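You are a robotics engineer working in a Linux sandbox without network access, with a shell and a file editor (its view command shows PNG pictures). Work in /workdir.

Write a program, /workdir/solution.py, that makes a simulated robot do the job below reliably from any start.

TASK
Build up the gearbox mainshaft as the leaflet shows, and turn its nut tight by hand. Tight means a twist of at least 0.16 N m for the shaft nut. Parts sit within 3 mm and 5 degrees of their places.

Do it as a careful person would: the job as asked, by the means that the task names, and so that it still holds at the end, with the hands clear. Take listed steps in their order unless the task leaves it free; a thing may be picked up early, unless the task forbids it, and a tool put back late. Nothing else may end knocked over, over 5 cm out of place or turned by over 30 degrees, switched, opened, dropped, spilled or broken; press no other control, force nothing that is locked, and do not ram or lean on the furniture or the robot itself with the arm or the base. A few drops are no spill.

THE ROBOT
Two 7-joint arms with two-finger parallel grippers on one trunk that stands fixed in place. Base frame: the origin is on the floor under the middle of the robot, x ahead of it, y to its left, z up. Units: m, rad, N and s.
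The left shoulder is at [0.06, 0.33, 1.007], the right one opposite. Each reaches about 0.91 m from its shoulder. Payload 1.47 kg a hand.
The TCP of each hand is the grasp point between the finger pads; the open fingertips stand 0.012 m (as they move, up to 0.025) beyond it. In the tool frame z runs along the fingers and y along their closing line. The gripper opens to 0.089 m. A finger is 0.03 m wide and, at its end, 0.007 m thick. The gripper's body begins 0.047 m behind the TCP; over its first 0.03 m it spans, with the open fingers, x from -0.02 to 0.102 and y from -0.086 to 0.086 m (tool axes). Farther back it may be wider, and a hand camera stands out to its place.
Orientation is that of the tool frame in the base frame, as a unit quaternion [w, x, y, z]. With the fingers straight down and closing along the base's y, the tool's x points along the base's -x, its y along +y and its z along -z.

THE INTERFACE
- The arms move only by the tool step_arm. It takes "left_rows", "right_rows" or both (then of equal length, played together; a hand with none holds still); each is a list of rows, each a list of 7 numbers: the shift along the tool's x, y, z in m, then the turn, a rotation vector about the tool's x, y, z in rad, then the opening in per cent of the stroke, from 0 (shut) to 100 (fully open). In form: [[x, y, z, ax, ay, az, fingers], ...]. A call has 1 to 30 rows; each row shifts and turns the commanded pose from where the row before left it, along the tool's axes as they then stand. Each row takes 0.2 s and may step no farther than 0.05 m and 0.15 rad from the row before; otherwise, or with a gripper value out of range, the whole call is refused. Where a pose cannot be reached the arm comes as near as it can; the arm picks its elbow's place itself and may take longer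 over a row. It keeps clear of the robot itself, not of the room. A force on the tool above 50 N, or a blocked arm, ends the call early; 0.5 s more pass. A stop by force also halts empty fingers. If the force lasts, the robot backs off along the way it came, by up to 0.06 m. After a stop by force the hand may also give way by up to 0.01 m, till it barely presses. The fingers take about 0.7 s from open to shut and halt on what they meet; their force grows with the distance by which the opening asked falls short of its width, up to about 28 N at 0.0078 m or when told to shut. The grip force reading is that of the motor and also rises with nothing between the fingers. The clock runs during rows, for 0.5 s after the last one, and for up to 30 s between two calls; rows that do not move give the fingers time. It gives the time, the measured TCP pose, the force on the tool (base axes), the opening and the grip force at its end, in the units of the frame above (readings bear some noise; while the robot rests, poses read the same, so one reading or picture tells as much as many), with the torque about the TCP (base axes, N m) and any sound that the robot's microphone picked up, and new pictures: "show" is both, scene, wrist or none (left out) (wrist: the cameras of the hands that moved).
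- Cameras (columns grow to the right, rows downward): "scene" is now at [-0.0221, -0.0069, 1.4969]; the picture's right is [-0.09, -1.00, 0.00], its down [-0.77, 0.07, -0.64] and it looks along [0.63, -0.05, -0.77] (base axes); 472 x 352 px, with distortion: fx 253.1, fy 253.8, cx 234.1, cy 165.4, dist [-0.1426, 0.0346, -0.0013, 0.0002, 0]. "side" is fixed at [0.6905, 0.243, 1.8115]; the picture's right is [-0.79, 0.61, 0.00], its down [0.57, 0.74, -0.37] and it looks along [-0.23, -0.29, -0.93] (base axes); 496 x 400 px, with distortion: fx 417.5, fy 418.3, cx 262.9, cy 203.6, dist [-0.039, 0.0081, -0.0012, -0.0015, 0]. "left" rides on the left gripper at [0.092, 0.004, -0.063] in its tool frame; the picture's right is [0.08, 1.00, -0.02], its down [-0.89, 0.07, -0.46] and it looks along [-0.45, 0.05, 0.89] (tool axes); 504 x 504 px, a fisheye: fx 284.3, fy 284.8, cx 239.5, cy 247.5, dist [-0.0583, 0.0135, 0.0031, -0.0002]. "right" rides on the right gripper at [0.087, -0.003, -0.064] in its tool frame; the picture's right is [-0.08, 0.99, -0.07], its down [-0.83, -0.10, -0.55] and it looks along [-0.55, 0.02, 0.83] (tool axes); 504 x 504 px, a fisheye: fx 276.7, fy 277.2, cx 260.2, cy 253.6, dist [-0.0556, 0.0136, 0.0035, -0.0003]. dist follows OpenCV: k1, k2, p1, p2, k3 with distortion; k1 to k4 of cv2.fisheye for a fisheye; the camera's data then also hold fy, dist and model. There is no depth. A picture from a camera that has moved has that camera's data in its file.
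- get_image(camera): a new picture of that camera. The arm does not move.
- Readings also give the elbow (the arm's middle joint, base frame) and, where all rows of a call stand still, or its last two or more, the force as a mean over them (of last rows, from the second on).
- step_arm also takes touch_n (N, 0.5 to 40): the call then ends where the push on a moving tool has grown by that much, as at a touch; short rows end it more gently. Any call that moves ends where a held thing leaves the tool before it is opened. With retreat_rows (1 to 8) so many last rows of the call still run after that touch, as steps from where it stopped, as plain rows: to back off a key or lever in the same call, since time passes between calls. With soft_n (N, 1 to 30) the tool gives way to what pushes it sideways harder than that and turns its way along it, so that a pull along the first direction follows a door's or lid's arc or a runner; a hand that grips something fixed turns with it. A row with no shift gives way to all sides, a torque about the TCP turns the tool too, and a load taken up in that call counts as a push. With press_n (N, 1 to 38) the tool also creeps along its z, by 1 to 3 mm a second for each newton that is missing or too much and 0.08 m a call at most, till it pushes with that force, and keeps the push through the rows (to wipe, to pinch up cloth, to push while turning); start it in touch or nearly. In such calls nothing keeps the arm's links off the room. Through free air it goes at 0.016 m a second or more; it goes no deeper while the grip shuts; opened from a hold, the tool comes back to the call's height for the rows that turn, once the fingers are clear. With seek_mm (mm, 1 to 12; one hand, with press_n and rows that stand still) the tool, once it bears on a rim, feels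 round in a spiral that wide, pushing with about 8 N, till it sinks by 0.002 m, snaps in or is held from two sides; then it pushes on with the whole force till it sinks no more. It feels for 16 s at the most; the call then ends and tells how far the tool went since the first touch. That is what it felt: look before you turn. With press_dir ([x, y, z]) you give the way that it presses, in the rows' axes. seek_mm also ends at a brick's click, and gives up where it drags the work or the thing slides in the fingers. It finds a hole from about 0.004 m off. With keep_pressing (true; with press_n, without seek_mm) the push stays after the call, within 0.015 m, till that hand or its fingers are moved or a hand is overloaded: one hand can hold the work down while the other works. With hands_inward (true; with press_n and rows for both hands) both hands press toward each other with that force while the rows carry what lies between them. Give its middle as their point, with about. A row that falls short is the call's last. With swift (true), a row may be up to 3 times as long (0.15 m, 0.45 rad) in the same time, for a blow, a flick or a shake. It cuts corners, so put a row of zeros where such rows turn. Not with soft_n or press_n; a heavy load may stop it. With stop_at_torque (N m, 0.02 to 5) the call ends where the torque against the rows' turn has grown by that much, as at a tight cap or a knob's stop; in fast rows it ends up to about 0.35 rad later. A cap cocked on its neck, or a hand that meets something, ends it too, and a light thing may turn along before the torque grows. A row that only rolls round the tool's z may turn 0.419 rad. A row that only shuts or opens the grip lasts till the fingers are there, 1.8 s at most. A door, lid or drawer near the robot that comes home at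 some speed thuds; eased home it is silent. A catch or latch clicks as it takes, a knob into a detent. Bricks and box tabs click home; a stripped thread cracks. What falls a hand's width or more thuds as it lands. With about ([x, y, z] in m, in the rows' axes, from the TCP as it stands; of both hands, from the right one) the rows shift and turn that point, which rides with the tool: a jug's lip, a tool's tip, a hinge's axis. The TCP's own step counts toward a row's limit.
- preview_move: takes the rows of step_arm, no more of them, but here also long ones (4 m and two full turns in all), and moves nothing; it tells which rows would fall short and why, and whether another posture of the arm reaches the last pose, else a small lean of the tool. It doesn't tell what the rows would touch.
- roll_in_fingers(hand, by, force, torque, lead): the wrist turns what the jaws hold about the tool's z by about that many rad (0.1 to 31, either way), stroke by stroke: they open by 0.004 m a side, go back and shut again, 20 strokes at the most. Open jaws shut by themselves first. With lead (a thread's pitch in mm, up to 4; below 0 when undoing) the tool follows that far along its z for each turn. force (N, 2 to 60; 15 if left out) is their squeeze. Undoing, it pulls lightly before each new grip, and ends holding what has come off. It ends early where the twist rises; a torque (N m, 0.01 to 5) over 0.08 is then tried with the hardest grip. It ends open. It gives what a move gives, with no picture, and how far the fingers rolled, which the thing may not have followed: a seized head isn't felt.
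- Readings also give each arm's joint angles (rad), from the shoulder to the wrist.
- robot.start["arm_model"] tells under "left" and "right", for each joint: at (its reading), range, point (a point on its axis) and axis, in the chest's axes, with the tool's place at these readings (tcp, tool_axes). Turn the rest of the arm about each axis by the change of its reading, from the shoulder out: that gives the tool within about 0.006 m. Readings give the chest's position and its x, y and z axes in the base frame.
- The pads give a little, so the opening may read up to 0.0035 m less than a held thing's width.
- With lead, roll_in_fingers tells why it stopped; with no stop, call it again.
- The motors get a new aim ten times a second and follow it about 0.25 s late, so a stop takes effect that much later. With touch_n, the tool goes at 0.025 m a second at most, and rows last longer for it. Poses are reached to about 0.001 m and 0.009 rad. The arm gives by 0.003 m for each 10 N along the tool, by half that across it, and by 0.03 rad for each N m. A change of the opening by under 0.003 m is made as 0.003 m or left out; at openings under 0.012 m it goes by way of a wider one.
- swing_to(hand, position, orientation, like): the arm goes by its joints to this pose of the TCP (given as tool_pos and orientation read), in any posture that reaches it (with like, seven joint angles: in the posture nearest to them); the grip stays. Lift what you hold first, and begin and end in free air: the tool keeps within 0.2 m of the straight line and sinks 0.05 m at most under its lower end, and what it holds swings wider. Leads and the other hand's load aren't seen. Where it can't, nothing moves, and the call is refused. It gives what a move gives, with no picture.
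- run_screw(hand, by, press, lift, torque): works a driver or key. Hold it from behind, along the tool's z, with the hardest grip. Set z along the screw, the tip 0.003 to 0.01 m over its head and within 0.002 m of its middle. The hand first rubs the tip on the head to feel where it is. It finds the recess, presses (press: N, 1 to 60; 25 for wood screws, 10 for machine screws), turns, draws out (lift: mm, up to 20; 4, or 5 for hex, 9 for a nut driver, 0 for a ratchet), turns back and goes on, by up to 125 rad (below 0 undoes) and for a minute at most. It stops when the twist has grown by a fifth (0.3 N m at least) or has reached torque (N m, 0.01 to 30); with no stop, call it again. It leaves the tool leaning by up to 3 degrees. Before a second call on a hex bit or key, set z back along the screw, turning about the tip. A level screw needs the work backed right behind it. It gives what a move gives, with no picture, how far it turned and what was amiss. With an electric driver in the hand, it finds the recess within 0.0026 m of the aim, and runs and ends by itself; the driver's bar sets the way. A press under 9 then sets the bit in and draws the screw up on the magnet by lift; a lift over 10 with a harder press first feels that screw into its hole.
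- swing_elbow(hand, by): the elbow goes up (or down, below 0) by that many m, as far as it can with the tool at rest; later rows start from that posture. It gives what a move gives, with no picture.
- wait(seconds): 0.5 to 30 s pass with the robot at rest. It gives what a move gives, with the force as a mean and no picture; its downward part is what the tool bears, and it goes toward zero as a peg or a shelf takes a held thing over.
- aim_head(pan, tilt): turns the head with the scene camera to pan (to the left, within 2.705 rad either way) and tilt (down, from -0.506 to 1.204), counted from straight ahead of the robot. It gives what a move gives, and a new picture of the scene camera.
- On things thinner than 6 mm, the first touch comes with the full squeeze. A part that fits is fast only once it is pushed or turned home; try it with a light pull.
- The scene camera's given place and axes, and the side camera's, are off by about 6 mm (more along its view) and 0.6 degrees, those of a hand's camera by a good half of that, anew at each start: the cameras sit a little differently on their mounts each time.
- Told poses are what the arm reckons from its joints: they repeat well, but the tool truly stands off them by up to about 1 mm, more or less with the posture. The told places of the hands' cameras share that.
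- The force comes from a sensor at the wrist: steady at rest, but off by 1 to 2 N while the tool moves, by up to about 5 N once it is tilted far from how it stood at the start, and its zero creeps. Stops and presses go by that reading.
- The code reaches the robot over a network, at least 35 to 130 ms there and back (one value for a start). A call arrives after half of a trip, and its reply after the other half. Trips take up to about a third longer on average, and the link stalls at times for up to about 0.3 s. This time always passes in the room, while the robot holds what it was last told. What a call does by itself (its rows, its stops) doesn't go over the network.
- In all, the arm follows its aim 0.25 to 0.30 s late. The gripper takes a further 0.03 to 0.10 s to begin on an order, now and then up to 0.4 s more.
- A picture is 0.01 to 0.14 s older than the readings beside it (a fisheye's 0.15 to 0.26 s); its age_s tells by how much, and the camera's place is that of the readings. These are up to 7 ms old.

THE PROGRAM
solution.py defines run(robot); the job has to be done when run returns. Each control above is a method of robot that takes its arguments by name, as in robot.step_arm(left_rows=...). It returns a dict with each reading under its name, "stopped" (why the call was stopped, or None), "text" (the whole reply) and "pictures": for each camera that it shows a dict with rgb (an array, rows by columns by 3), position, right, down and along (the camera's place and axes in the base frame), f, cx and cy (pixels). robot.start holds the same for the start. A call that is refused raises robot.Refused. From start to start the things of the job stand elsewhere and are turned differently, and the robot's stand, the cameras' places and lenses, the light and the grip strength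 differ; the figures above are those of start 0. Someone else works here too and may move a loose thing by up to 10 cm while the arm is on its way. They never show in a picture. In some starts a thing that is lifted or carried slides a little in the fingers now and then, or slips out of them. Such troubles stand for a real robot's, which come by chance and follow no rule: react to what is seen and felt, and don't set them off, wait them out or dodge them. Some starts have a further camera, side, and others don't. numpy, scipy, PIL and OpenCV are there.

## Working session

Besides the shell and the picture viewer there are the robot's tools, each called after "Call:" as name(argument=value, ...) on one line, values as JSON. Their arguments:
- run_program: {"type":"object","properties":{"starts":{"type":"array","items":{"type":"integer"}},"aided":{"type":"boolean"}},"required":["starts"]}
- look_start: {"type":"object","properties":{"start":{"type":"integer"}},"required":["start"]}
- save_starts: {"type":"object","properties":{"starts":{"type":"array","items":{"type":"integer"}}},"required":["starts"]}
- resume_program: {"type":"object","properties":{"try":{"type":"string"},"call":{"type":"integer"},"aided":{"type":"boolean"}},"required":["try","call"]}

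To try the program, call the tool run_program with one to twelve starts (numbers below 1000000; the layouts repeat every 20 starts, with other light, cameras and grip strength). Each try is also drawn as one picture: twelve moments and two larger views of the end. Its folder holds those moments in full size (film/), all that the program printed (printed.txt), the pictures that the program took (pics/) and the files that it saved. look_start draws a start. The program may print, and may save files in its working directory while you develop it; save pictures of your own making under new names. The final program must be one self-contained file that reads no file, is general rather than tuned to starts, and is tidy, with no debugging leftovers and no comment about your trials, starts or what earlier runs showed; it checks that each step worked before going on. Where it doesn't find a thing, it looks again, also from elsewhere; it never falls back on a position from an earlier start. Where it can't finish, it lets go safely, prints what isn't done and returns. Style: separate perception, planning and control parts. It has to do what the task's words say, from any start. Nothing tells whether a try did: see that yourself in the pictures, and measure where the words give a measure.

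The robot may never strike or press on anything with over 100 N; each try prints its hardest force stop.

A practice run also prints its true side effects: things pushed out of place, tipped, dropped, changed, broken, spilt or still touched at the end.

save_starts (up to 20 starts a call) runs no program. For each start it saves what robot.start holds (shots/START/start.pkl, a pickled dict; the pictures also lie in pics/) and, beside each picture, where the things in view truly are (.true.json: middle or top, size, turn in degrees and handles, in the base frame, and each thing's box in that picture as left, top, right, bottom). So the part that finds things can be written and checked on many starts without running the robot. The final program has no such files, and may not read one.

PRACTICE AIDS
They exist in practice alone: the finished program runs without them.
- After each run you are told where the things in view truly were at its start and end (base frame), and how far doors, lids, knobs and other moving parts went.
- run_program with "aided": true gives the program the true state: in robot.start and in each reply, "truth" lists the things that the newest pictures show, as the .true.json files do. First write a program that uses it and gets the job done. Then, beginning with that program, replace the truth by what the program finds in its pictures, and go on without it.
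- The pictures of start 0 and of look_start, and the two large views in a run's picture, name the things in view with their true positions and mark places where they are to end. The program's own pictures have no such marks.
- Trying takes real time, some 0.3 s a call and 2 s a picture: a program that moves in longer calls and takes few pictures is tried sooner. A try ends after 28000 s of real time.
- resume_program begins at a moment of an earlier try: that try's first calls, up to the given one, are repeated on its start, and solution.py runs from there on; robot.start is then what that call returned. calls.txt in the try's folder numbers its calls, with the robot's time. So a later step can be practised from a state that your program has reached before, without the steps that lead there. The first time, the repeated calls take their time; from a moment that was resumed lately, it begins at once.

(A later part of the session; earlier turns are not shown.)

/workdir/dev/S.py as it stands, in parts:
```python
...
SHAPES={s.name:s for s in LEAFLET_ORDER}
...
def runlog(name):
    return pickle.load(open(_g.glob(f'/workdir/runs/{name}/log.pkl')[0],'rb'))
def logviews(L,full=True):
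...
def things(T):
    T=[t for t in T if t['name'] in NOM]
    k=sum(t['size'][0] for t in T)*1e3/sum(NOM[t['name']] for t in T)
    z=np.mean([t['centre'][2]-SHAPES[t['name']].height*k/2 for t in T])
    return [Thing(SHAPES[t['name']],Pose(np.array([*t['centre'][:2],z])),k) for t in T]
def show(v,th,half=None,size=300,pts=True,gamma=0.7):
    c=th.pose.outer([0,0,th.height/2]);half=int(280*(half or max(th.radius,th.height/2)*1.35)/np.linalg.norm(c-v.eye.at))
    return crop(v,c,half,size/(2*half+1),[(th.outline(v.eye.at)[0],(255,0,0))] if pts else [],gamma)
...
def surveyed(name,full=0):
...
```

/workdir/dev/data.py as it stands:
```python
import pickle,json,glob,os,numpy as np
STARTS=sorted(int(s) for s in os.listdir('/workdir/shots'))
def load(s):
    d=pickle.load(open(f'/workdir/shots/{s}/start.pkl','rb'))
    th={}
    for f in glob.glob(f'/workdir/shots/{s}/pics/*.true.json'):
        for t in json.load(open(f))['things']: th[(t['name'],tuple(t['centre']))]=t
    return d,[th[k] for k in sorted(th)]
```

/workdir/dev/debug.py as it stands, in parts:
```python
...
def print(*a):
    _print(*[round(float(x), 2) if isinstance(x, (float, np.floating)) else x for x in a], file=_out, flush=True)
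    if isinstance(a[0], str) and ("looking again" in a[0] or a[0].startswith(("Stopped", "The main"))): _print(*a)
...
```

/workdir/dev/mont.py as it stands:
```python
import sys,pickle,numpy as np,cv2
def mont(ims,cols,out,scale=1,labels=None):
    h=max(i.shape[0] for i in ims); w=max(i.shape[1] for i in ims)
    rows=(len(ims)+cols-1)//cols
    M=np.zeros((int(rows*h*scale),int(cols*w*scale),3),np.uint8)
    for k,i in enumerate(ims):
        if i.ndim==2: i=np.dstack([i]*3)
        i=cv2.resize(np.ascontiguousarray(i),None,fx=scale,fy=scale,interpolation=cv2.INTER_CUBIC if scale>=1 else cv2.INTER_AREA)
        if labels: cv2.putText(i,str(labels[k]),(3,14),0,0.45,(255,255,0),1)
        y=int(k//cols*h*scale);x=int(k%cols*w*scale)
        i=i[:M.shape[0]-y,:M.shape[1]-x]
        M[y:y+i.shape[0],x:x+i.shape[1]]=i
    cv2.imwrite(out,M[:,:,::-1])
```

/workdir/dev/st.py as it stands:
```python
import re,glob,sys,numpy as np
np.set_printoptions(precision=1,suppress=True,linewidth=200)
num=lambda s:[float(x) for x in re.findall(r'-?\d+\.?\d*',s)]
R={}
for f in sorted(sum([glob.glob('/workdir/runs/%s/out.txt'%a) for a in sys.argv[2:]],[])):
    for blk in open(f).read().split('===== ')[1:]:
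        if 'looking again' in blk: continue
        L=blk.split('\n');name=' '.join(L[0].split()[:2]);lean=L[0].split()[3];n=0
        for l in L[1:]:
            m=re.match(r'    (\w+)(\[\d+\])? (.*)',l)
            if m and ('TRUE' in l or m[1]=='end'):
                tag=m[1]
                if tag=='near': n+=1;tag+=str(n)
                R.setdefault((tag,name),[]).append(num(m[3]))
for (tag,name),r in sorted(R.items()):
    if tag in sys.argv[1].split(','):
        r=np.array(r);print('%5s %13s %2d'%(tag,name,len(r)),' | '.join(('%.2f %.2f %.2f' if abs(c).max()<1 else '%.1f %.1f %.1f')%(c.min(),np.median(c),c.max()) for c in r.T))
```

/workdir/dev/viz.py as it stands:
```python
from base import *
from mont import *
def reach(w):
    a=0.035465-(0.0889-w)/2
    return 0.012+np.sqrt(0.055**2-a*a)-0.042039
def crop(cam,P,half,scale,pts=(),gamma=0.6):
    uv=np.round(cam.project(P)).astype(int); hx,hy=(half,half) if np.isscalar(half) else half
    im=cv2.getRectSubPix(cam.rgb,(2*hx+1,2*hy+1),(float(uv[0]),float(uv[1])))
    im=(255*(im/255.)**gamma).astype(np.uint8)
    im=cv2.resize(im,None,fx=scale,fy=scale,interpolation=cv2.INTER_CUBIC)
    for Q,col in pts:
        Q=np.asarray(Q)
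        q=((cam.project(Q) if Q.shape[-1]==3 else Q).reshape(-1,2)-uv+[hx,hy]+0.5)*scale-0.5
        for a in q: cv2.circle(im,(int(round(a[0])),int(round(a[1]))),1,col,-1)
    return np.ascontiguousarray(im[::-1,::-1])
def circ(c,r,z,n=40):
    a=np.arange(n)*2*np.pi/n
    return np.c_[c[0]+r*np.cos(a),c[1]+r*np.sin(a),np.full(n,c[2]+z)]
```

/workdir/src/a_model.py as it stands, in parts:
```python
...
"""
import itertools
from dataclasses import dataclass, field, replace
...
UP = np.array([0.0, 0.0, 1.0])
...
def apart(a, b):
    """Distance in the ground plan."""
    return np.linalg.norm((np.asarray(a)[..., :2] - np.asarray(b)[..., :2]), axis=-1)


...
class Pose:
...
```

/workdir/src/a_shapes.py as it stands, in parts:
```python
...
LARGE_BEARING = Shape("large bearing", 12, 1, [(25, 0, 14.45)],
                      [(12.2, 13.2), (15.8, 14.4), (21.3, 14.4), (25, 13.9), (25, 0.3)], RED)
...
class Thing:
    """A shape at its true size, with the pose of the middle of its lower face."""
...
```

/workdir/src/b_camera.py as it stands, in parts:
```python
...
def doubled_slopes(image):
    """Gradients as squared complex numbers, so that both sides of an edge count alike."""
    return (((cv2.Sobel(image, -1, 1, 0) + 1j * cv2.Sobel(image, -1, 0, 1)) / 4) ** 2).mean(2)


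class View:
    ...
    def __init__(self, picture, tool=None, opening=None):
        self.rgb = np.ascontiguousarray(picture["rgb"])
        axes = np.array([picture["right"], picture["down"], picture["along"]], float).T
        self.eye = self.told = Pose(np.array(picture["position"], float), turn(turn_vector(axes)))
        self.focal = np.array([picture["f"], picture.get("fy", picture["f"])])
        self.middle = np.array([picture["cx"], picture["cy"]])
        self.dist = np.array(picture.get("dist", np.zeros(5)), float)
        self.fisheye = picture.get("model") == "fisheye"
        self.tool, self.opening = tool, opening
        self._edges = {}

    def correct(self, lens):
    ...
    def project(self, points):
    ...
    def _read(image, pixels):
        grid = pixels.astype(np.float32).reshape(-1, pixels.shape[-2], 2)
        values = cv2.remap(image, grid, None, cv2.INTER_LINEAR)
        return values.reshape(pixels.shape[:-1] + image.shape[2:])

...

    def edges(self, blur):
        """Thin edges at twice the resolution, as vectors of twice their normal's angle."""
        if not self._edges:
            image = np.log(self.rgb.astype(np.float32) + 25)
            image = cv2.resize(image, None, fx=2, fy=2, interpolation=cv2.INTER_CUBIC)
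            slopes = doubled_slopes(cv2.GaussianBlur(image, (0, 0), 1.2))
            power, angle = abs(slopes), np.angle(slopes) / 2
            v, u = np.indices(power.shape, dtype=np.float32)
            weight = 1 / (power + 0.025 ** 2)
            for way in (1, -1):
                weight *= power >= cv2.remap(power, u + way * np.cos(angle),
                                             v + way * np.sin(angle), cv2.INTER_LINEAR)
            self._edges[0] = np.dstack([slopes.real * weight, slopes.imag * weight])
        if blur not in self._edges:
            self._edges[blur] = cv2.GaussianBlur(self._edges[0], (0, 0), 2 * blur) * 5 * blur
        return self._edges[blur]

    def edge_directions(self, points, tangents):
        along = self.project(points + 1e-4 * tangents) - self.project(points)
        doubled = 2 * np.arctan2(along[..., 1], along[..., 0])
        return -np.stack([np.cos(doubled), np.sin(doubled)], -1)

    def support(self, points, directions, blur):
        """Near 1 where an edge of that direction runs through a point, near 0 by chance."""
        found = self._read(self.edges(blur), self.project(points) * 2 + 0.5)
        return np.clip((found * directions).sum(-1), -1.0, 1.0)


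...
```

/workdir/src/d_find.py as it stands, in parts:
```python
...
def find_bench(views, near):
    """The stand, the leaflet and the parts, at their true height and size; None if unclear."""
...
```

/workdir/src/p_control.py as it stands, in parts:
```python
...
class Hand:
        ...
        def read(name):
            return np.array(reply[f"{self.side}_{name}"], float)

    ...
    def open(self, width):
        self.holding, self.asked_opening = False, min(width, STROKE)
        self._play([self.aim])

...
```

Call:
run_program(starts=[101,103,107,108,109,110,111,112,113,114,117,119], aided=true)

```text
start 101: the program did not end by itself; ended at 61 s after 32 calls; force stops 0; side effects: none; picture: runs/016_start101/film.png
truly, at the start (base frame, m): large bearing middle [0.44, -0.05, 0.741], turned 3.0 degrees; large gear middle [0.394, 0.3, 0.746], turned -90.0 degrees; synchro hub middle [0.525, -0.081, 0.745], turned 73.0 degrees; medium gear middle [0.641, -0.226, 0.744], turned 98.0 degrees; bronze spacer middle [0.412, 0.03, 0.739], turned 150.0 degrees; small gear middle [0.551, 0.165, 0.74], turned -56.0 degrees; small bearing middle [0.472, -0.211, 0.739], turned -127.0 degrees; synchro ring middle [0.631, -0.028, 0.737], turned 11.0 degrees; synchro ring middle [0.566, 0.405, 0.737], turned 176.0 degrees; shaft nut middle [0.489, 0.267, 0.74], turned 173.0 degrees
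truly, at the end (base frame, m): large bearing middle [0.44, -0.05, 0.741], turned 3.0 degrees; large gear middle [0.394, 0.3, 0.746], turned -90.0 degrees; synchro hub middle [0.525, -0.081, 0.745], turned 73.0 degrees; medium gear middle [0.641, -0.226, 0.744], turned 98.0 degrees; bronze spacer middle [0.412, 0.03, 0.739], turned 150.0 degrees; small gear middle [0.551, 0.165, 0.74], turned -56.0 degrees; small bearing middle [0.472, -0.211, 0.739], turned -127.0 degrees; synchro ring middle [0.631, -0.028, 0.737], turned 11.0 degrees; synchro ring middle [0.566, 0.405, 0.737], turned 176.0 degrees; shaft nut middle [0.489, 0.267, 0.74], turned 173.0 degrees

start 103: the simulator could not run this start; take another

start 107: the simulator could not run this start; take another

start 108: the program ran to its end; ended at 681 s after 262 calls; force stops 0; side effects: none; picture: runs/016_start108/film.png
truly, at the start (base frame, m): large bearing middle [0.372, 0.117, 0.75], turned 85.0 degrees; large gear middle [0.609, -0.044, 0.755], turned -103.0 degrees; synchro hub middle [0.405, 0.339, 0.754], turned 165.0 degrees; medium gear middle [0.444, -0.056, 0.753], turned -168.0 degrees; bronze spacer middle [0.435, 0.129, 0.748], turned 139.0 degrees; small gear middle [0.568, -0.13, 0.749], turned -60.0 degrees; small bearing middle [0.45, -0.284, 0.748], turned 19.0 degrees; synchro ring middle [0.641, -0.335, 0.746], turned 34.0 degrees; synchro ring middle [0.608, -0.188, 0.746], turned 173.0 degrees; shaft nut middle [0.533, 0.156, 0.749], turned 159.0 degrees
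truly, at the end (base frame, m): large bearing middle [0.527, 0.063, 0.778], turned -35.0 degrees; large gear middle [0.526, 0.064, 0.798], turned -125.0 degrees; synchro hub middle [0.526, 0.063, 0.822], turned 95.0 degrees; medium gear middle [0.527, 0.063, 0.844], turned -158.0 degrees; bronze spacer middle [0.527, 0.064, 0.86], turned 129.0 degrees; small gear middle [0.527, 0.064, 0.872], turned -41.0 degrees; small bearing middle [0.527, 0.064, 0.885], turned 69.0 degrees; synchro ring middle [0.527, 0.063, 0.833], turned 92.0 degrees; synchro ring middle [0.526, 0.064, 0.81], turned -137.0 degrees; shaft nut middle [0.526, 0.064, 0.897], turned -158.0 degrees
The mainshaft is built up and its nut is tight.

start 109: the simulator could not run this start; take another

start 110: the simulator could not run this start; take another

start 111: the program did not end by itself; ended at 56 s after 31 calls; force stops 0; side effects: none; picture: runs/016_start111/film.png
truly, at the start (base frame, m): large bearing middle [0.545, 0.122, 0.744], turned 137.0 degrees; large gear middle [0.365, -0.286, 0.75], turned -148.0 degrees; synchro hub middle [0.421, -0.162, 0.749], turned -21.0 degrees; medium gear middle [0.351, 0.369, 0.748], turned -156.0 degrees; bronze spacer middle [0.428, 0.124, 0.743], turned -136.0 degrees; small gear middle [0.371, 0.053, 0.744], turned 100.0 degrees; small bearing middle [0.317, -0.412, 0.743], turned 78.0 degrees; synchro ring middle [0.519, -0.142, 0.741], turned 71.0 degrees; synchro ring middle [0.518, 0.368, 0.741], turned 134.0 degrees; shaft nut middle [0.521, -0.248, 0.743], turned -51.0 degrees
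truly, at the end (base frame, m): large bearing middle [0.545, 0.122, 0.744], turned 137.0 degrees; large gear middle [0.365, -0.286, 0.75], turned -148.0 degrees; synchro hub middle [0.421, -0.162, 0.749], turned -21.0 degrees; medium gear middle [0.351, 0.369, 0.748], turned -156.0 degrees; bronze spacer middle [0.428, 0.124, 0.743], turned -136.0 degrees; small gear middle [0.371, 0.053, 0.744], turned 100.0 degrees; small bearing middle [0.317, -0.412, 0.743], turned 78.0 degrees; synchro ring middle [0.519, -0.142, 0.741], turned 71.0 degrees; synchro ring middle [0.518, 0.368, 0.741], turned 134.0 degrees; shaft nut middle [0.521, -0.248, 0.743], turned -51.0 degrees

start 112: the program ran to its end; ended at 687 s after 249 calls; force stops 0; side effects: none; picture: runs/016_start112/film.png
truly, at the start (base frame, m): large bearing middle [0.485, 0.162, 0.755], turned -98.0 degrees; large gear middle [0.368, -0.238, 0.76], turned -63.0 degrees; synchro hub middle [0.544, -0.397, 0.76], turned 85.0 degrees; medium gear middle [0.363, 0.004, 0.758], turned 90.0 degrees; bronze spacer middle [0.445, 0.033, 0.754], turned -56.0 degrees; small gear middle [0.518, 0.081, 0.755], turned 72.0 degrees; small bearing middle [0.377, -0.066, 0.754], turned 54.0 degrees; synchro ring middle [0.554, -0.176, 0.752], turned 110.0 degrees; synchro ring middle [0.704, 0.192, 0.752], turned 109.0 degrees; shaft nut middle [0.449, -0.322, 0.754], turned -138.0 degrees
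truly, at the end (base frame, m): large bearing middle [0.49, -0.097, 0.784], turned 163.0 degrees; large gear middle [0.49, -0.097, 0.805], turned -63.0 degrees; synchro hub middle [0.49, -0.097, 0.829], turned 126.0 degrees; medium gear middle [0.49, -0.097, 0.852], turned 91.0 degrees; bronze spacer middle [0.49, -0.097, 0.869], turned -71.0 degrees; small gear middle [0.49, -0.097, 0.882], turned 53.0 degrees; small bearing middle [0.49, -0.097, 0.894], turned 54.0 degrees; synchro ring middle [0.491, -0.097, 0.817], turned -160.0 degrees; synchro ring middle [0.49, -0.097, 0.841], turned 92.0 degrees; shaft nut middle [0.49, -0.097, 0.907], turned 50.0 degrees
The mainshaft is built up and its nut is tight.

start 113: the program ran to its end; ended at 686 s after 240 calls; force stops 0; side effects: none; picture: runs/016_start113/film.png
truly, at the start (base frame, m): large bearing middle [0.401, 0.325, 0.756], turned 94.0 degrees; large gear middle [0.427, 0.106, 0.761], turned 15.0 degrees; synchro hub middle [0.332, 0.059, 0.76], turned -50.0 degrees; medium gear middle [0.381, -0.057, 0.759], turned -39.0 degrees; bronze spacer middle [0.545, -0.227, 0.754], turned 161.0 degrees; small gear middle [0.456, -0.128, 0.755], turned 7.0 degrees; small bearing middle [0.456, -0.295, 0.754], turned 117.0 degrees; synchro ring middle [0.375, -0.239, 0.752], turned 136.0 degrees; synchro ring middle [0.403, 0.23, 0.752], turned 175.0 degrees; shaft nut middle [0.665, 0.311, 0.755], turned -9.0 degrees
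truly, at the end (base frame, m): large bearing middle [0.481, -0.005, 0.785], turned 144.0 degrees; large gear middle [0.481, -0.005, 0.806], turned -54.0 degrees; synchro hub middle [0.48, -0.005, 0.831], turned -91.0 degrees; medium gear middle [0.481, -0.005, 0.854], turned -29.0 degrees; bronze spacer middle [0.481, -0.005, 0.871], turned -169.0 degrees; small gear middle [0.48, -0.005, 0.884], turned 28.0 degrees; small bearing middle [0.481, -0.005, 0.896], turned 166.0 degrees; synchro ring middle [0.481, -0.005, 0.819], turned 116.0 degrees; synchro ring middle [0.48, -0.005, 0.843], turned -153.0 degrees; shaft nut middle [0.481, -0.005, 0.91], turned 119.0 degrees
The mainshaft is built up and its nut is tight.

start 114: the program ran to its end; ended at 1132 s after 455 calls; force stops 0; side effects: none; picture: runs/016_start114/film.png
truly, at the start (base frame, m): large bearing middle [0.413, -0.086, 0.752], turned 71.0 degrees; large gear middle [0.382, -0.244, 0.757], turned -18.0 degrees; synchro hub middle [0.623, -0.138, 0.757], turned 72.0 degrees; medium gear middle [0.652, 0.093, 0.756], turned 78.0 degrees; bronze spacer middle [0.429, -0.441, 0.751], turned 97.0 degrees; small gear middle [0.589, 0.214, 0.752], turned 55.0 degrees; small bearing middle [0.495, -0.138, 0.751], turned 104.0 degrees; synchro ring middle [0.522, 0.073, 0.749], turned -86.0 degrees; synchro ring middle [0.492, 0.292, 0.749], turned 41.0 degrees; shaft nut middle [0.61, -0.245, 0.751], turned -108.0 degrees
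truly, at the end (base frame, m): large bearing middle [0.554, -0.027, 0.781], turned 169.0 degrees; large gear middle [0.555, -0.027, 0.8], turned 71.0 degrees; synchro hub middle [0.555, -0.027, 0.824], turned 80.0 degrees; medium gear middle [0.554, -0.027, 0.846], turned 61.0 degrees; bronze spacer middle [0.554, -0.026, 0.862], turned 163.0 degrees; small gear middle [0.555, -0.027, 0.874], turned -59.0 degrees; small bearing middle [0.555, -0.027, 0.887], turned 128.0 degrees; synchro ring middle [0.554, -0.027, 0.835], turned -76.0 degrees; synchro ring middle [0.555, -0.027, 0.812], turned -15.0 degrees; shaft nut middle [0.554, -0.027, 0.899], turned -130.0 degrees
large bearing: it slipped out of the fingers; looking again
large gear: it slipped out of the fingers; looking again
bronze spacer: it slipped out of the fingers; looking again
small gear: it slipped out of the fingers; looking again
small gear: it slipped out of the fingers; looking again
The mainshaft is built up and its nut is tight.

start 117: the simulator could not run this start; take another

start 119: the program ran to its end; ended at 1760 s after 667 calls; force stops 0; side effects: none; picture: runs/016_start119/film.png
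truly, at the start (base frame, m): large bearing middle [0.41, -0.103, 0.747], turned 149.0 degrees; large gear middle [0.612, -0.141, 0.752], turned 75.0 degrees; synchro hub middle [0.362, -0.044, 0.752], turned -140.0 degrees; medium gear middle [0.627, -0.28, 0.75], turned -57.0 degrees; bronze spacer middle [0.469, 0.096, 0.745], turned 134.0 degrees; small gear middle [0.541, -0.253, 0.746], turned -170.0 degrees; small bearing middle [0.346, 0.068, 0.745], turned 18.0 degrees; synchro ring middle [0.432, 0.021, 0.743], turned -73.0 degrees; synchro ring middle [0.375, 0.328, 0.743], turned -82.0 degrees; shaft nut middle [0.465, 0.207, 0.746], turned 113.0 degrees
truly, at the end (base frame, m): large bearing middle [0.529, -0.016, 0.777], turned 148.0 degrees; large gear middle [0.529, -0.016, 0.797], turned 78.0 degrees; synchro hub middle [0.53, -0.016, 0.822], turned -110.0 degrees; medium gear middle [0.53, -0.016, 0.845], turned -27.0 degrees; bronze spacer middle [0.529, -0.016, 0.862], turned 114.0 degrees; small gear middle [0.53, -0.016, 0.875], turned -140.0 degrees; small bearing middle [0.529, -0.016, 0.888], turned -1.0 degrees; synchro ring middle [0.529, -0.016, 0.834], turned -64.0 degrees; synchro ring middle [0.529, -0.016, 0.81], turned -158.0 degrees; shaft nut middle [0.529, -0.016, 0.901], turned 44.0 degrees
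synchro ring: it met no seat; looking again
synchro ring: it met no seat; looking again
synchro ring: it met no seat; looking again
synchro ring: it met no seat; looking again
synchro ring: it met no seat; looking again
synchro ring: it met no seat; looking again
bronze spacer: it met no seat; looking again
small bearing: it met no seat; looking again
The mainshaft is built up and its nut is tight.
```

```bash
cd /workdir; free -m; cat /sys/fs/cgroup/memory.max /sys/fs/cgroup/memory.events /sys/fs/cgroup/memory.peak 2>&1; df -h . | tail -1; du -sh runs; ls runs/016_start101 runs/016_start103; cat runs/016_start101/printed.txt runs/016_start101/out.txt; cd dev; cat > t30.py <<'E'
from S import *
import resource
m=lambda:resource.getrusage(0).ru_maxrss//1024
L,VV,vs,b=surveyed('014_start101');print(m());t=time.time()
b=find_bench(vs,b.plate.at+.006*UP);print(m(),time.time()-t,{k:(e.dtype,e.nbytes>>20) for k,e in vs[3]._edges.items()})
E
python t30.py
```

```text
               total        used        free      shared  buff/cache   available
Mem:            3984         338        3405          13         465        3646
Swap:              0           0           0
cat: /sys/fs/cgroup/memory.max: No such file or directory
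cat: /sys/fs/cgroup/memory.events: No such file or directory
cat: /sys/fs/cgroup/memory.peak: No such file or directory
/dev/vda        252G  4.1G   78G   5% /
2.5G	runs
runs/016_start101:
calls.txt
film
film.png
out.txt
pics
printed.txt
solution.py

runs/016_start103:
out.txt
pics
printed.txt
solution.py
bench [551.7  41.6 730.9] 1.01 0.34 [732.5 730.7 733.2 733.1 731.6 731.7 732.3 731.9 730.9 730.8]
229
bench [551.7   41.64 731.88] 1.003492458414947 0.3620984485019176 [732.49 730.98 733.03 732.8  731.99 732.01 732.57 731.3  730.24 731.17]
735 9.596184015274048 {0: (dtype('float32'), 7), 6: (dtype('float32'), 7), 4: (dtype('float32'), 7), 3.0: (dtype('float32'), 7), 2.0: (dtype('float32'), 7), 1.3: (dtype('float32'), 7), 0.7: (dtype('float32'), 7)}
```

```bash
cd /workdir && grep -v "near\[" runs/016_start119/out.txt | cut -c1-140 | head -70
```

```text
bench [529.3 -16.5 738.6] 1.03 0.54 [739.3 739.2 738.9 738.9 740.  740.6 739.1 738.6 740.3 740.1]
bench [529.6 -16.4 740.4] 1.02 0.59 [740.1 739.4 739.5 740.4 739.4 740.4 740.2 738.7 740.6 738.3]
shaft [529.7 -16.4 739.8] 1.03 {'left': array([-0.7,  0.1,  0.1]), 'right': array([ 0.3, -0.1,  0.1])} 10
===== large bearing right 0.63 -1.22 -1.22 cost 1.56  call 33
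    shut[41] TRUE [-0.  -0.2 -0.1] 0 | w -0.05 inhand [ 7.7  0.8 -0.3] [-1.8  0.9] 0.45
    over[45] TRUE [-1.4 -0.7 -0.1] 0 | inhand [ 0.4 -0.1 -0.4] [ 0.9 -0.5] 0.52 shaft [ 0.3 -0.1 -0. ] 0.52
      gap 79.7 F [-0.7 -2.3  0.8]
      gap 59.5 F [ 0.6 -0.8 -0.1]
      gap 50.2 F [ 0.3 -0.5  0. ]
      gap 34.9 F [ 0.8 -0.6 -0.4]
      gap 18.9 F [-0.4 -2.6  0.6]
      gap 15.5 F [ 0.  -0.9 -0.1]
      gap 9.9 F [ 0.5 -0.8 -0.2]
      gap 8.0 F [-0.4 -0.3 -0.1]
      gap 7.8 F [ 0.  -0.4 -0.1]
      [57 193s] stopped in row 2 (right hand): it sank and bears again, or is held from two sides; the commanded pose is now t 
      seek -0.6 F [-0.3  0.3  2. ]
      gap -0.6 F [-0.4  0.1  2.1]
    end [-0.6  0.6 -0.6]
    seat[61] TRUE [-0.6 -0.5 -0.1] 0 | [-0.   0.  -0.6] tilt 0.71 0.57 0.57
===== large gear right 0.63 -0.17 -0.0 cost 1.37  call 65
    shut[73] TRUE [-1.1  0.6 -0.3] 0 | w -0.3 inhand [ 1.1 -2.6  0.1] [-0.4 -1.1] 0.40
    over[77] TRUE [-1.1  0.6 -0.4] 0 | inhand [ 1.8  0.5 -0.7] [-0.3 -0.3] 0.39 shaft [ 0.5 -0.1 -0. ] 0.57
      gap 78.7 F [-0.2  0.1  0. ]
      gap 65.0 F [-0.5  0.4  0.4]
      gap 64.9 F [-0.8  0.4  0.5]
      seek -0.8 F [-3.1 -1.7  9.1]
      gap -0.8 F [-2.1 -1.2  3.9]
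    end [ 0.4  0.6 -0.8]
    seat[85] TRUE [-0.7  0.4 -0.5] 0 | [-0.   0.  -0.8] tilt 0.84 0.44 0.48
===== synchro ring left 0.63 2.62 1.4 cost 1.15  call 89
    shut[97] TRUE [-0.8 -0.2 -0.2] 0 | w -0.05 inhand [ 0.  -0.5  0. ] [-0.  -0.2] 0.45
    over[101] TRUE [-0.7  0.3  0.2] 0 | inhand [-1.1  0.2  1. ] [ 0.7 -0.2] 0.42 shaft [ 0.1 -0.3 -0. ] 0.64
      gap -0.9 F [0.  0.1 1. ]
      seek -3.2 F [0.3 0.9 7. ]
synchro ring: it met no seat; looking again
stock 8 of 8
===== synchro ring left 0.63 2.62 1.4 cost 1.15  call 142
    shut[150] TRUE [-0.2 -0.4 -0.4] 0 | w -0.45 inhand [0.1 0.1 0. ] [-0.  -0.1] 0.44
    over[154] TRUE [ 0.3 -0.4  0.6] 0 | inhand [-0.2 -0.1  0.7] [ 0.5 -0.7] 0.39 shaft [ 0.  -0.4  0. ] 0.66
      gap -0.9 F [ 0.2 -0.1  1. ]
      seek -1.4 F [ 3.1 -1.   6.1]
synchro ring: it met no seat; looking again
stock 8 of 8
===== synchro ring left 0.63 2.62 1.4 cost 1.15  call 195
    shut[203] TRUE [ 0.8 -0.7  0.6] 0 | w -0.85 inhand [ 1.2 -0.7 -0.3] [ 0.  -0.2] 0.47
    over[207] TRUE [-0.2 -0.1  0. ] 0 | inhand [-1.   0.8  0.3] [ 0.5 -0.3] 0.43 shaft [-0.1  0.1  0. ] 0.62
      gap -0.7 F [-0.2 -0.6  0.9]
      seek -1.8 F [ 2.4 -3.1  4.7]
synchro ring: it met no seat; looking again
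stock 8 of 8
===== synchro ring left 0.63 2.62 1.4 cost 1.15  call 248
    shut[256] TRUE [-0.3  0.  -0.7] 0 | w -0.85 inhand [ 1.2 -0.3 -0.7] [-0.1  0. ] 0.43
    over[260] TRUE [ 0.4 -0.8  0.8] 0 | inhand [-0.2  0.1  0.7] [-0.  -0.4] 0.41 shaft [-0.2  0.2  0. ] 0.64
      gap -0.6 F [ 0.  -0.3  0.6]
      seek -1.4 F [10.3 -4.2  4.9]
      gap -1.4 F [ 0.5 -0.6  1.2]
    end [ 0.6  1.6 -1.4]
    seat[267] TRUE [ 0.1  1.7 -0.6] 0 | [-0.  -0.  -0.1] tilt 3.59 0.35 0.35
===== synchro hub right 0.63 -1.92 -1.4 cost 1.17  call 271
    shut[279] TRUE [-0.3 -0.6  1. ] 0 | w -0.6 inhand [ 1.2 -0.7  0.1] [-0.4 -0.3] 0.39
    over[283] TRUE [-0.5 -0.8  0.9] 0 | inhand [ 2.1 -2.3  0.3] [-1.8 -0.6] 0.35 shaft [ 0.3  0.  -0. ] 0.49
      gap 38.3 F [-0.2 -0.6  0.1]
      gap 12.2 F [ 0.3 -0.8 -0.1]
      gap 4.1 F [ 0.5 -0.7 -0.2]
      gap -1.4 F [ 0.3 -0.9  2. ]
    end [-0.5  0.2 -1.4]
    seat[290] TRUE [-1.5 -0.4 -0.7] 0 | [-0.  0. -1.] tilt 1.47 0.42 0.42
===== synchro ring left 0.63 0.7 0.7 cost 1.12  call 294
    shut[302] TRUE [0.2 0.2 0.8] 0 | w 0.35 inhand [ 1.4 -0.3 -0. ] [-0.5  0.3] 0.47
```

```bash
cd /workdir && python dev/st.py near2,end,seat '016*' | cut -c1-200; grep -h -B3 -A1 "looking again" runs/016_start114/out.txt | cut -c1-130 | grep -v "looking\|near\|--"; cat runs/016_*/out.txt | grep -c " seek "; cat runs/016_*/out.txt | grep -c " gap "
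```

```text
  end bronze spacer  5 -0.70 0.30 0.50 | -0.50 0.10 0.50 | -2.7 -1.0 0.2
  end large bearing  5 -0.80 -0.20 0.10 | -0.50 -0.40 0.60 | -0.60 -0.20 0.70
  end    large gear  5 0.4 0.8 1.0 | 0.30 0.40 0.60 | -0.80 -0.20 0.40
  end   medium gear  5 -0.60 0.20 0.50 | -0.60 0.10 0.70 | -0.2 0.4 1.9
  end     shaft nut  5 -1.2 0.3 0.4 | -0.50 0.20 0.50 | 5.5 7.1 8.6
  end small bearing  5 -0.10 0.50 0.60 | -0.40 0.20 0.80 | -2.2 -0.8 0.4
  end    small gear  5 -0.70 0.40 0.60 | -0.40 0.00 0.20 | -2.3 0.3 1.2
  end   synchro hub  5 -1.5 -0.5 0.3 | -0.30 -0.10 0.20 | -1.4 -0.5 0.6
  end  synchro ring 10 -1.6 0.2 1.5 | -1.3 0.2 1.6 | -2.2 -1.1 0.4
near2 bronze spacer  5 -1.2 0.7 1.4 | -0.70 0.00 0.30 | -0.6 0.5 1.4 | 0.00 0.00 0.00 | -0.2 0.1 1.3 | 0.00 0.20 0.60 | -2.2 0.1 1.3 | 0.58 0.72 0.81 | 0.06 0.09 0.17
near2 large bearing  4 -0.40 0.10 0.70 | -1.1 0.1 0.5 | -0.1 0.6 1.1 | 0.00 0.00 0.00 | -0.00 0.20 0.40 | -0.10 0.05 0.20 | -0.10 0.15 0.40 | 0.56 0.59 0.69 | 0.15 0.18 0.21
near2    large gear  5 -1.1 -0.2 0.9 | -0.10 0.20 0.60 | -0.60 -0.20 0.70 | 0.00 0.00 0.00 | -0.40 0.20 0.20 | -0.10 0.10 0.60 | -0.4 0.2 1.1 | 0.44 0.48 0.54 | 0.03 0.14 0.31
near2   medium gear  5 -1.0 0.5 0.9 | -0.60 -0.10 0.60 | -2.6 -0.2 0.4 | 0.00 0.00 0.00 | -0.80 -0.40 -0.20 | 0.10 0.30 0.60 | 0.6 0.9 1.8 | 0.62 0.67 0.68 | 0.02 0.14 0.32
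near2     shaft nut  5 0.0 0.6 1.6 | -0.40 -0.20 0.20 | -2.1 -0.4 0.8 | 0.00 0.00 0.00 | -0.90 -0.50 0.20 | 0.3 0.6 1.0 | -0.7 1.2 2.6 | 0.57 0.68 0.71 | 0.04 0.12 0.90
near2 small bearing  5 -0.5 1.0 1.3 | -0.00 0.50 0.60 | -1.1 0.2 0.6 | 0.00 0.00 0.00 | -0.70 0.20 0.70 | 0.00 0.20 0.30 | -1.2 0.7 1.3 | 0.46 0.61 0.76 | 0.01 0.15 0.17
near2    small gear  5 -0.60 0.00 0.70 | -0.50 -0.20 0.70 | -2.8 1.0 1.7 | 0.00 0.00 0.00 | -1.0 0.4 0.6 | -0.00 0.10 0.80 | -0.7 -0.2 2.1 | 0.58 0.63 0.64 | 0.01 0.08 0.31
near2   synchro hub  5 -0.3 0.4 1.3 | -0.60 0.20 0.60 | -1.3 0.1 1.1 | 0.00 0.00 0.00 | -0.6 -0.1 2.8 | -0.5 -0.1 1.2 | -1.0 0.1 2.0 | 0.45 0.54 0.55 | 0.22 0.34 0.55
near2  synchro ring 10 -0.9 0.0 1.4 | -0.20 0.20 0.80 | -0.7 -0.1 1.3 | 0.00 0.00 0.00 | -0.70 -0.15 0.70 | -0.70 0.10 0.80 | -1.0 0.1 1.0 | 0.55 0.61 0.71 | 0.01 0.15 0.45
 seat bronze spacer  5 -0.8 0.5 1.1 | -0.70 0.30 0.60 | -0.90 0.00 0.50 | 0.00 0.00 0.00 | 0.00 0.00 0.00 | -0.00 0.00 -0.00 | -1.0 -0.7 1.1 | 1.6 2.7 4.4 | 0.53 0.58 0.64 | 0.53 0.58 0.64
 seat large bearing  5 -0.60 -0.40 0.30 | -0.5 0.3 1.2 | -0.10 0.20 0.80 | 0.0 0.0 180.0 | -0.00 0.00 -0.00 | 0.00 0.00 0.00 | -0.90 -0.40 0.90 | 0.3 0.7 1.1 | 0.46 0.61 0.64 | 0.46 0.60 0.64
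 seat    large gear  5 -0.7 0.0 1.5 | -0.40 0.30 0.40 | -0.5 0.6 1.1 | 0.00 0.00 0.00 | -0.00 0.00 -0.00 | 0.00 0.00 0.00 | -0.80 0.10 0.80 | 0.2 0.5 2.0 | 0.35 0.44 0.46 | 0.33 0.46 0.51
 seat   medium gear  5 -0.4 0.5 1.2 | -0.40 -0.20 0.40 | -0.90 0.20 0.50 | 0.00 0.00 0.00 | -0.00 0.00 -0.00 | -0.00 0.00 -0.00 | -0.70 -0.10 0.20 | 0.7 1.5 2.5 | 0.37 0.53 0.54 | 0.44 0.59 0.61
 seat     shaft nut  5 -0.5 0.4 1.1 | -0.60 -0.40 0.40 | -0.2 0.3 1.1 | 0.00 0.00 0.00 | -0.00 0.00 -0.00 | -0.00 0.00 -0.00 | -0.80 -0.20 0.60 | 1.1 3.3 5.9 | 0.35 0.37 0.41 | 0.49 0.55 0.64
 seat small bearing  5 -0.8 0.9 1.5 | -0.70 0.30 0.60 | -0.70 -0.40 0.40 | 0.00 0.00 0.00 | 0.00 0.00 0.00 | -0.00 0.00 -0.00 | -0.80 -0.40 -0.10 | 0.6 1.3 2.4 | 0.55 0.58 0.62 | 0.53 0.58 0.62
 seat    small gear  5 -0.4 0.3 1.6 | -0.50 0.00 0.40 | -0.80 -0.30 0.50 | 0.00 0.00 0.00 | -0.00 0.00 -0.00 | -0.00 0.00 -0.00 | -3.3 -0.9 0.4 | 0.5 2.5 5.3 | 0.33 0.39 0.47 | 0.41 0.44 0.58
 seat   synchro hub  5 -1.5 0.0 1.0 | -0.40 0.00 0.60 | -0.70 0.30 0.80 | 0.00 0.00 0.00 | -0.00 0.00 -0.00 | 0.00 0.00 0.00 | -1.0 -0.8 0.2 | 0.1 0.8 1.5 | 0.42 0.46 0.50 | 0.42 0.46 0.50
 seat  synchro ring 10 -1.2 -0.3 1.5 | -0.9 0.8 1.7 | -1.0 -0.2 1.0 | 0.00 0.00 0.00 | -0.00 0.00 -0.00 | 0.00 0.00 0.00 | -2.5 -0.8 1.4 | 0.7 1.8 4.4 | 0.35 0.47 0.60 | 0.35 0.47 0.60
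    shut[41] TRUE [ 0.3  1.2 -0.2] 0 | w -0.07 inhand [ 0.4  0.3 -0.2] [-0.2  0.9] 0.59
      [42 132s] stopped in row 7 (right hand): the held thing left the tool; the commanded pose is now the measured one 
      [42] ['heard: thud']
stock 10 of 10
    shut[105] TRUE [-0.3  1.2 -0.3] 0 | w -1.08 inhand [2.1 1.1 0. ] [-0.3 -0.9] 0.48
      [106 267s] stopped in row 5 (right hand): the held thing left the tool; the commanded pose is now the measured one 
stock 9 of 9
    shut[258] TRUE [ 1.  -0.9 -0.3] 0 | w 0.36 inhand [ 0.5 -0.7 -0.2] [-1.2 -0.1] 0.59
      [259 620s] stopped in row 5 (right hand): the held thing left the tool; the commanded pose is now the measured one 
stock 4 of 4
    shut[318] TRUE [ 1.6 -0.2 -0.1] 0 | w -0.39 inhand [ 0.2  0.2 -0.6] [-0.3  1.9] 0.47
      [319 741s] stopped in row 4 (left hand): the held thing left the tool; the commanded pose is now the measured one 
stock 3 of 3
    shut[359] TRUE [ 2.1  0.6 -1.7] 0 | w -0.79 inhand [ 1.8  0.7 -2.9] [0.8 1.3] 0.46
      [362 831s] stopped in row 1 (left hand): the held thing left the tool; the commanded pose is now the measured one 
      [362] ['heard: thud']
stock 3 of 3
25
122
```

```bash
cd /workdir && python - <<'E'
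p='src/b_camera.py';s=open(p).read()
a=s.index('    def edges(self');b=s.index('    def edge_directions')
s=s[:a]+'''    @functools.cached_property
    def edges(self):
        """Thin edges at twice the resolution, as byte vectors of twice their normal's angle."""
        image = cv2.resize(np.log(self.rgb + np.float32(25)), None, fx=2, fy=2, interpolation=cv2.INTER_CUBIC)
        slopes = doubled_slopes(cv2.GaussianBlur(image, (0, 0), 1.2, dst=image))
        power, angle = abs(slopes), np.angle(slopes) / 2
        v, u = np.indices(power.shape, np.float32, sparse=True)
        slopes *= 127 / (power + 0.025 ** 2)
        for way in (1, -1):
            slopes *= power >= cv2.remap(power, u + way * np.cos(angle), v + way * np.sin(angle), cv2.INTER_LINEAR)
        return np.dstack([slopes.real.astype(np.int8), slopes.imag.astype(np.int8)])

'''+s[b:]
s=s.replace('''        found = self._read(self.edges(blur), self.project(points) * 2 + 0.5)
''','''        pixels = self.project(points) * 2 + 0.5
        spots, size = pixels.reshape(-1, 2).T, np.array(self.edges.shape[1::-1])
        low = np.clip([row.min() - 6 * blur for row in spots], 0, size - 1).astype(int)
        high = np.clip([row.max() + 6 * blur + 2 for row in spots], low + 1, size).astype(int)
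        patch = self.edges[low[1]:high[1], low[0]:high[0]] * np.float32(5 * blur / 127)
        found = self._read(cv2.GaussianBlur(patch, (0, 0), 2 * blur), pixels - low)
''').replace("        self._edges = {}\n","")
s=s.replace('''    return (((cv2.Sobel(image, -1, 1, 0) + 1j * cv2.Sobel(image, -1, 0, 1)) / 4) ** 2).mean(2)
''','''    return sum((cv2.Sobel(plane, -1, 1, 0) + 1j * cv2.Sobel(plane, -1, 0, 1)) ** 2
               for plane in np.moveaxis(image, 2, 0)) / 48
''')
open(p,'w').write(s)
p='src/a_model.py';s=open(p).read();open(p,'w').write(s.replace("import itertools","import functools\nimport itertools"))
E
cd dev; python t30.py; cat > t31.py <<'E'
from S import *
L=runlog('016_start114');V=logviews(L,0);ims=[];lab=[]
P=things(L[0][2]['truth'])
for v in V:
    for t in v.truth or []:
        if t['name']=='large bearing' and 33<v.call<85 and apart(t['centre'],v.tool.at)<.03:
            th=Thing(LARGE_BEARING,Pose(np.array(t['centre'])-0.007*UP));ims.append(show(v,th,pts=False));lab.append((v.call,t['tilt']))
mont(ims,4,'/workdir/m.png',labels=lab)
print(t)
for i in(358,370,380,390,394): print(i,[t for t in L[i][2].get('truth') or [] if t['name']=='small gear'])
E
python t31.py
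```

```text
161
bench [551.68  41.64 731.95] 1.0030417382787093 0.36034885908477426 [732.5  731.14 732.89 732.88 732.1  731.99 732.6  731.39 730.64 731.28]
{'name': 'mainshaft leaflet', 'centre': [0.785, -0.038, 0.87], 'size': [0.396, 0.182, 0.25], 'yaw': -97.0, 'tilt': 0, 'foot_top_z': [0.745, 0.995]}
358 [{'name': 'small gear', 'centre': [0.59, 0.218, 0.752], 'size': [0.044, 0.044, 0.013], 'yaw': 53.0, 'tilt': 0, 'foot_top_z': [0.745, 0.758]}]
370 [{'name': 'small gear', 'centre': [0.589, -0.125, 0.752], 'size': [0.044, 0.044, 0.013], 'yaw': -29.0, 'tilt': 0, 'foot_top_z': [0.745, 0.758]}]
380 [{'name': 'small gear', 'centre': [0.589, -0.125, 0.752], 'size': [0.044, 0.044, 0.013], 'yaw': -29.0, 'tilt': 0, 'foot_top_z': [0.745, 0.758]}]
390 [{'name': 'small gear', 'centre': [0.589, -0.125, 0.752], 'size': [0.044, 0.044, 0.013], 'yaw': -29.0, 'tilt': 0, 'foot_top_z': [0.745, 0.758]}]
394 [{'name': 'small gear', 'centre': [0.589, -0.125, 0.752], 'size': [0.044, 0.044, 0.013], 'yaw': -29.0, 'tilt': 0, 'foot_top_z': [0.745, 0.758]}]Traceback (most recent call last):
  File "/workdir/dev/t30.py", line 5, in <module>
    b=find_bench(vs,b.plate.at+.006*UP);print(m(),time.time()-t,{k:(e.dtype,e.nbytes>>20) for k,e in vs[3]._edges.items()})
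                                                                                                     ^^^^^^^^^^^^
AttributeError: 'View' object has no attribute '_edges'. Did you mean: 'edges'?
```

View /workdir/m.png

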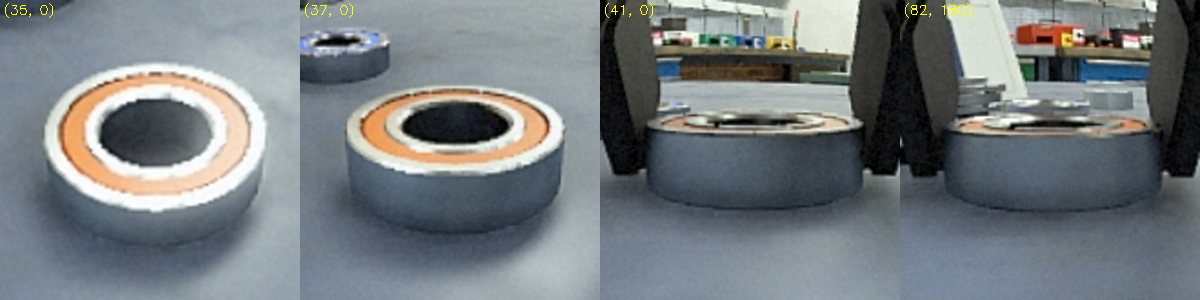

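```bash
cd /workdir/dev && sed -i 's/,{k:(e.dtype.*$/)/' t30.py && python t30.py; cd ..; grep -h "=====\|shut\[\|over\[" runs/016_start114/out.txt | cut -c1-105; python - <<'E'
import pickle,numpy as np
L=pickle.load(open('runs/016_start114/log.pkl','rb'))
for i in(42,106,259,319,362):
    s='left' if 'left_rows' in L[i][1] else 'right'
    print(len(L[i][1][s+'_rows']),L[i-1][2][s+'_tool_pos'],L[i][2][s+'_tool_pos'],L[i][2]['clock']-L[i-1][2]['clock'],L[i-1][2][s+'_gripper_force'],L[i][2][s+'_grip_width'])
E
```

```text
161
bench [551.68  41.64 731.95] 1.0030417382787093 0.36034885908477426 [732.5  731.14 732.89 732.88 732.1  731.99 732.6  731.39 730.64 731.28]
184 8.493742227554321
===== large bearing right 0.63 -1.05 -1.22 cost 1.34  call 33
    shut[41] TRUE [ 0.3  1.2 -0.2] 0 | w -0.07 inhand [ 0.4  0.3 -0.2] [-0.2  0.9] 0.59
===== large bearing right 0.63 -0.7 -0.52 cost 1.32  call 74
    shut[82] TRUE [1.  1.3 0.1] 180 | w 0.33 inhand [0.5 0.9 0.1] [0.6 0.5] 0.50
    over[86] TRUE [0.6 0.4 0. ] 180 | inhand [ 1.9  0.6 -0.3] [-0.3 -0.4] 0.55 shaft [ 0.8  0.2 -0. ] 0.5
===== large gear right 0.63 -1.75 -0.0 cost 1.28  call 97
    shut[105] TRUE [-0.3  1.2 -0.3] 0 | w -1.08 inhand [2.1 1.1 0. ] [-0.3 -0.9] 0.48
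===== large gear right 0.63 -1.57 -0.0 cost 1.25  call 138
    shut[146] TRUE [-0.6  0.2 -0.6] 0 | w -0.28 inhand [ 0.7  0.1 -0.5] [ 0.  -0.4] 0.50
    over[150] TRUE [ 1.  -0.5 -0.2] 0 | inhand [ 3.2  0.2 -0.7] [-0.3 -0.4] 0.50 shaft [1. 0. 0.] 0.51
===== synchro ring left 0.63 1.05 -0.0 cost 1.03  call 160
    shut[168] TRUE [ 1.4 -0.9  0.7] 0 | w 0.33 inhand [ 0.  -0.3  0.4] [0.8 1.8] 0.51
    over[172] TRUE [1.4 0.1 1.3] 0 | inhand [ 2.1  0.1 -0.3] [0.7 1.2] 0.64 shaft [ 1.   0.3 -0. ] 0.55
===== synchro hub right 0.63 -0.17 -0.0 cost 1.10  call 183
    shut[191] TRUE [ 1.3 -0.5  0. ] 0 | w -0.23 inhand [ 0.6  0.1 -0.3] [ 0.  -0.7] 0.46
    over[195] TRUE [ 2.5 -0.1 -0. ] 0 | inhand [ 0.5  0.1 -0.5] [-0.2 -0.6] 0.42 shaft [ 0.5 -0.   0. ] 0
===== synchro ring right 0.63 -0.87 -0.7 cost 0.86  call 207
    shut[215] TRUE [ 0.8 -0.3 -0.1] 0 | w -0.47 inhand [ 3.9  0.1 -0.4] [0.1 0.4] 0.57
    over[219] TRUE [ 0.1 -0.   0.8] 0 | inhand [ 1.8 -0.2  0.1] [-0.2  0.8] 0.59 shaft [ 1.  -0.1 -0. ] 0
===== medium gear left 0.0 0.17 -0.17 cost 0.23  call 228
    shut[236] TRUE [ 0.9  0.6 -0. ] 0 | w 0.35 inhand [ 0.9 -0.2 -1.1] [-1.1  0.1] 0.49
    over[240] TRUE [ 1.5 -0.1 -1.2] 0 | inhand [ 1.1  0.  -1.4] [-0.2 -1.3] 0.55 shaft [0.5 0.7 0. ] 0.54
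===== bronze spacer right 0.0 -1.05 -0.0 cost 0.03  call 250
    shut[258] TRUE [ 1.  -0.9 -0.3] 0 | w 0.36 inhand [ 0.5 -0.7 -0.2] [-1.2 -0.1] 0.59
===== bronze spacer right 0.0 -1.05 -0.0 cost 0.06  call 291
    shut[299] TRUE [ 1.2  1.2 -0.6] 0 | w -0.04 inhand [ 0.8  0.5 -0.9] [ 0.  -0.5] 0.60
    over[303] TRUE [ 1.6 -0.1 -0.5] 0 | inhand [ 2.3  0.2 -1.3] [-0.1 -0.7] 0.70 shaft [-0.2  0.1  0. ] 0
===== small gear left 0.0 0.35 -0.17 cost 0.06  call 310
    shut[318] TRUE [ 1.6 -0.2 -0.1] 0 | w -0.39 inhand [ 0.2  0.2 -0.6] [-0.3  1.9] 0.47
===== small gear left 0.0 0.35 -0.17 cost 0.06  call 351
    shut[359] TRUE [ 2.1  0.6 -1.7] 0 | w -0.79 inhand [ 1.8  0.7 -2.9] [0.8 1.3] 0.46
===== small gear left 0.63 0.7 0.17 cost 1.65  call 393
    shut[401] TRUE [1.9 0.4 1. ] 0 | w 0.01 inhand [ 8.8 -0.2 -0.4] [-0.7 -5.2] 0.30
    over[405] TRUE [1.2 0.8 1.1] 0 | inhand [-3.3  0.3  1.4] [0.  1.1] 0.42 shaft [ 1.7  0.4 -0. ] 0.47
===== small bearing right 0.0 -0.52 -0.17 cost 0.06  call 413
    shut[421] TRUE [ 1.8 -0.3 -0.3] 0 | w 0.11 inhand [ 2.  -0.1 -1.6] [ 0.8 -1.4] 0.59
    over[425] TRUE [ 1.1  0.5 -1. ] 0 | inhand [ 0.6  0.2 -1.1] [-0.3 -0.3] 0.67 shaft [0. 0. 0.] 0.00
===== shaft nut right 0.0 -0.52 -0.0 cost 0.04  call 433
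    shut[441] TRUE [ 1.7 -0.4 -1.4] 0 | w -0.43 inhand [ 0.   0.1 -0.5] [1.  0.7] 0.48
    over[445] TRUE [ 1.1 -0.2 -0.8] 1 | inhand [ 1.   0.2 -1.1] [ 0.4 -0.3] 0.44 shaft [0. 0. 0.] 0.00
7 [0.4092, -0.0821, 0.7737] [0.4094, -0.0822, 0.9604] 2.5999999999999943 27.4 0.018
7 [0.3828, -0.24, 0.7688] [0.3829, -0.2398, 0.8936] 2.099999999999966 27.8 0.0392
7 [0.4277, -0.4411, 0.7718] [0.4277, -0.4409, 0.8938] 2.0 28.0 0.0
7 [0.5872, 0.2136, 0.77] [0.5871, 0.2138, 0.8612] 1.8999999999999773 27.9 0.0
2 [0.5547, -0.0281, 0.9606] [0.5539, -0.0278, 0.9596] 0.6000000000000227 0.1 0.0
```

```bash
cd /workdir/dev && cat > t31.py <<'E'
from S import *
ims=[];lab=[]
for name,kinds in(('016_start114',['synchro ring']),('016_start119',['medium gear','small gear','shaft nut','synchro hub'])):
  L=runlog(name);V=logviews(L,0)
  for kind in kinds:
    n=0
    for v in V:
        for t in v.truth or []:
            if t['name']==kind and v.call>33 and np.linalg.norm(t['centre']-v.tool.at)<.07 and n<(10 if 'ring' in kind else 2):
                th=Thing(SHAPES[kind],Pose(np.array(t['centre'])-SHAPES[kind].height/2*UP));ims.append(show(v,th,pts=False));lab.append((v.call,t['tilt']));n+=1
mont(ims,6,'/workdir/m.png',labels=lab)
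E
python t31.py
```

```text
(no output)
```

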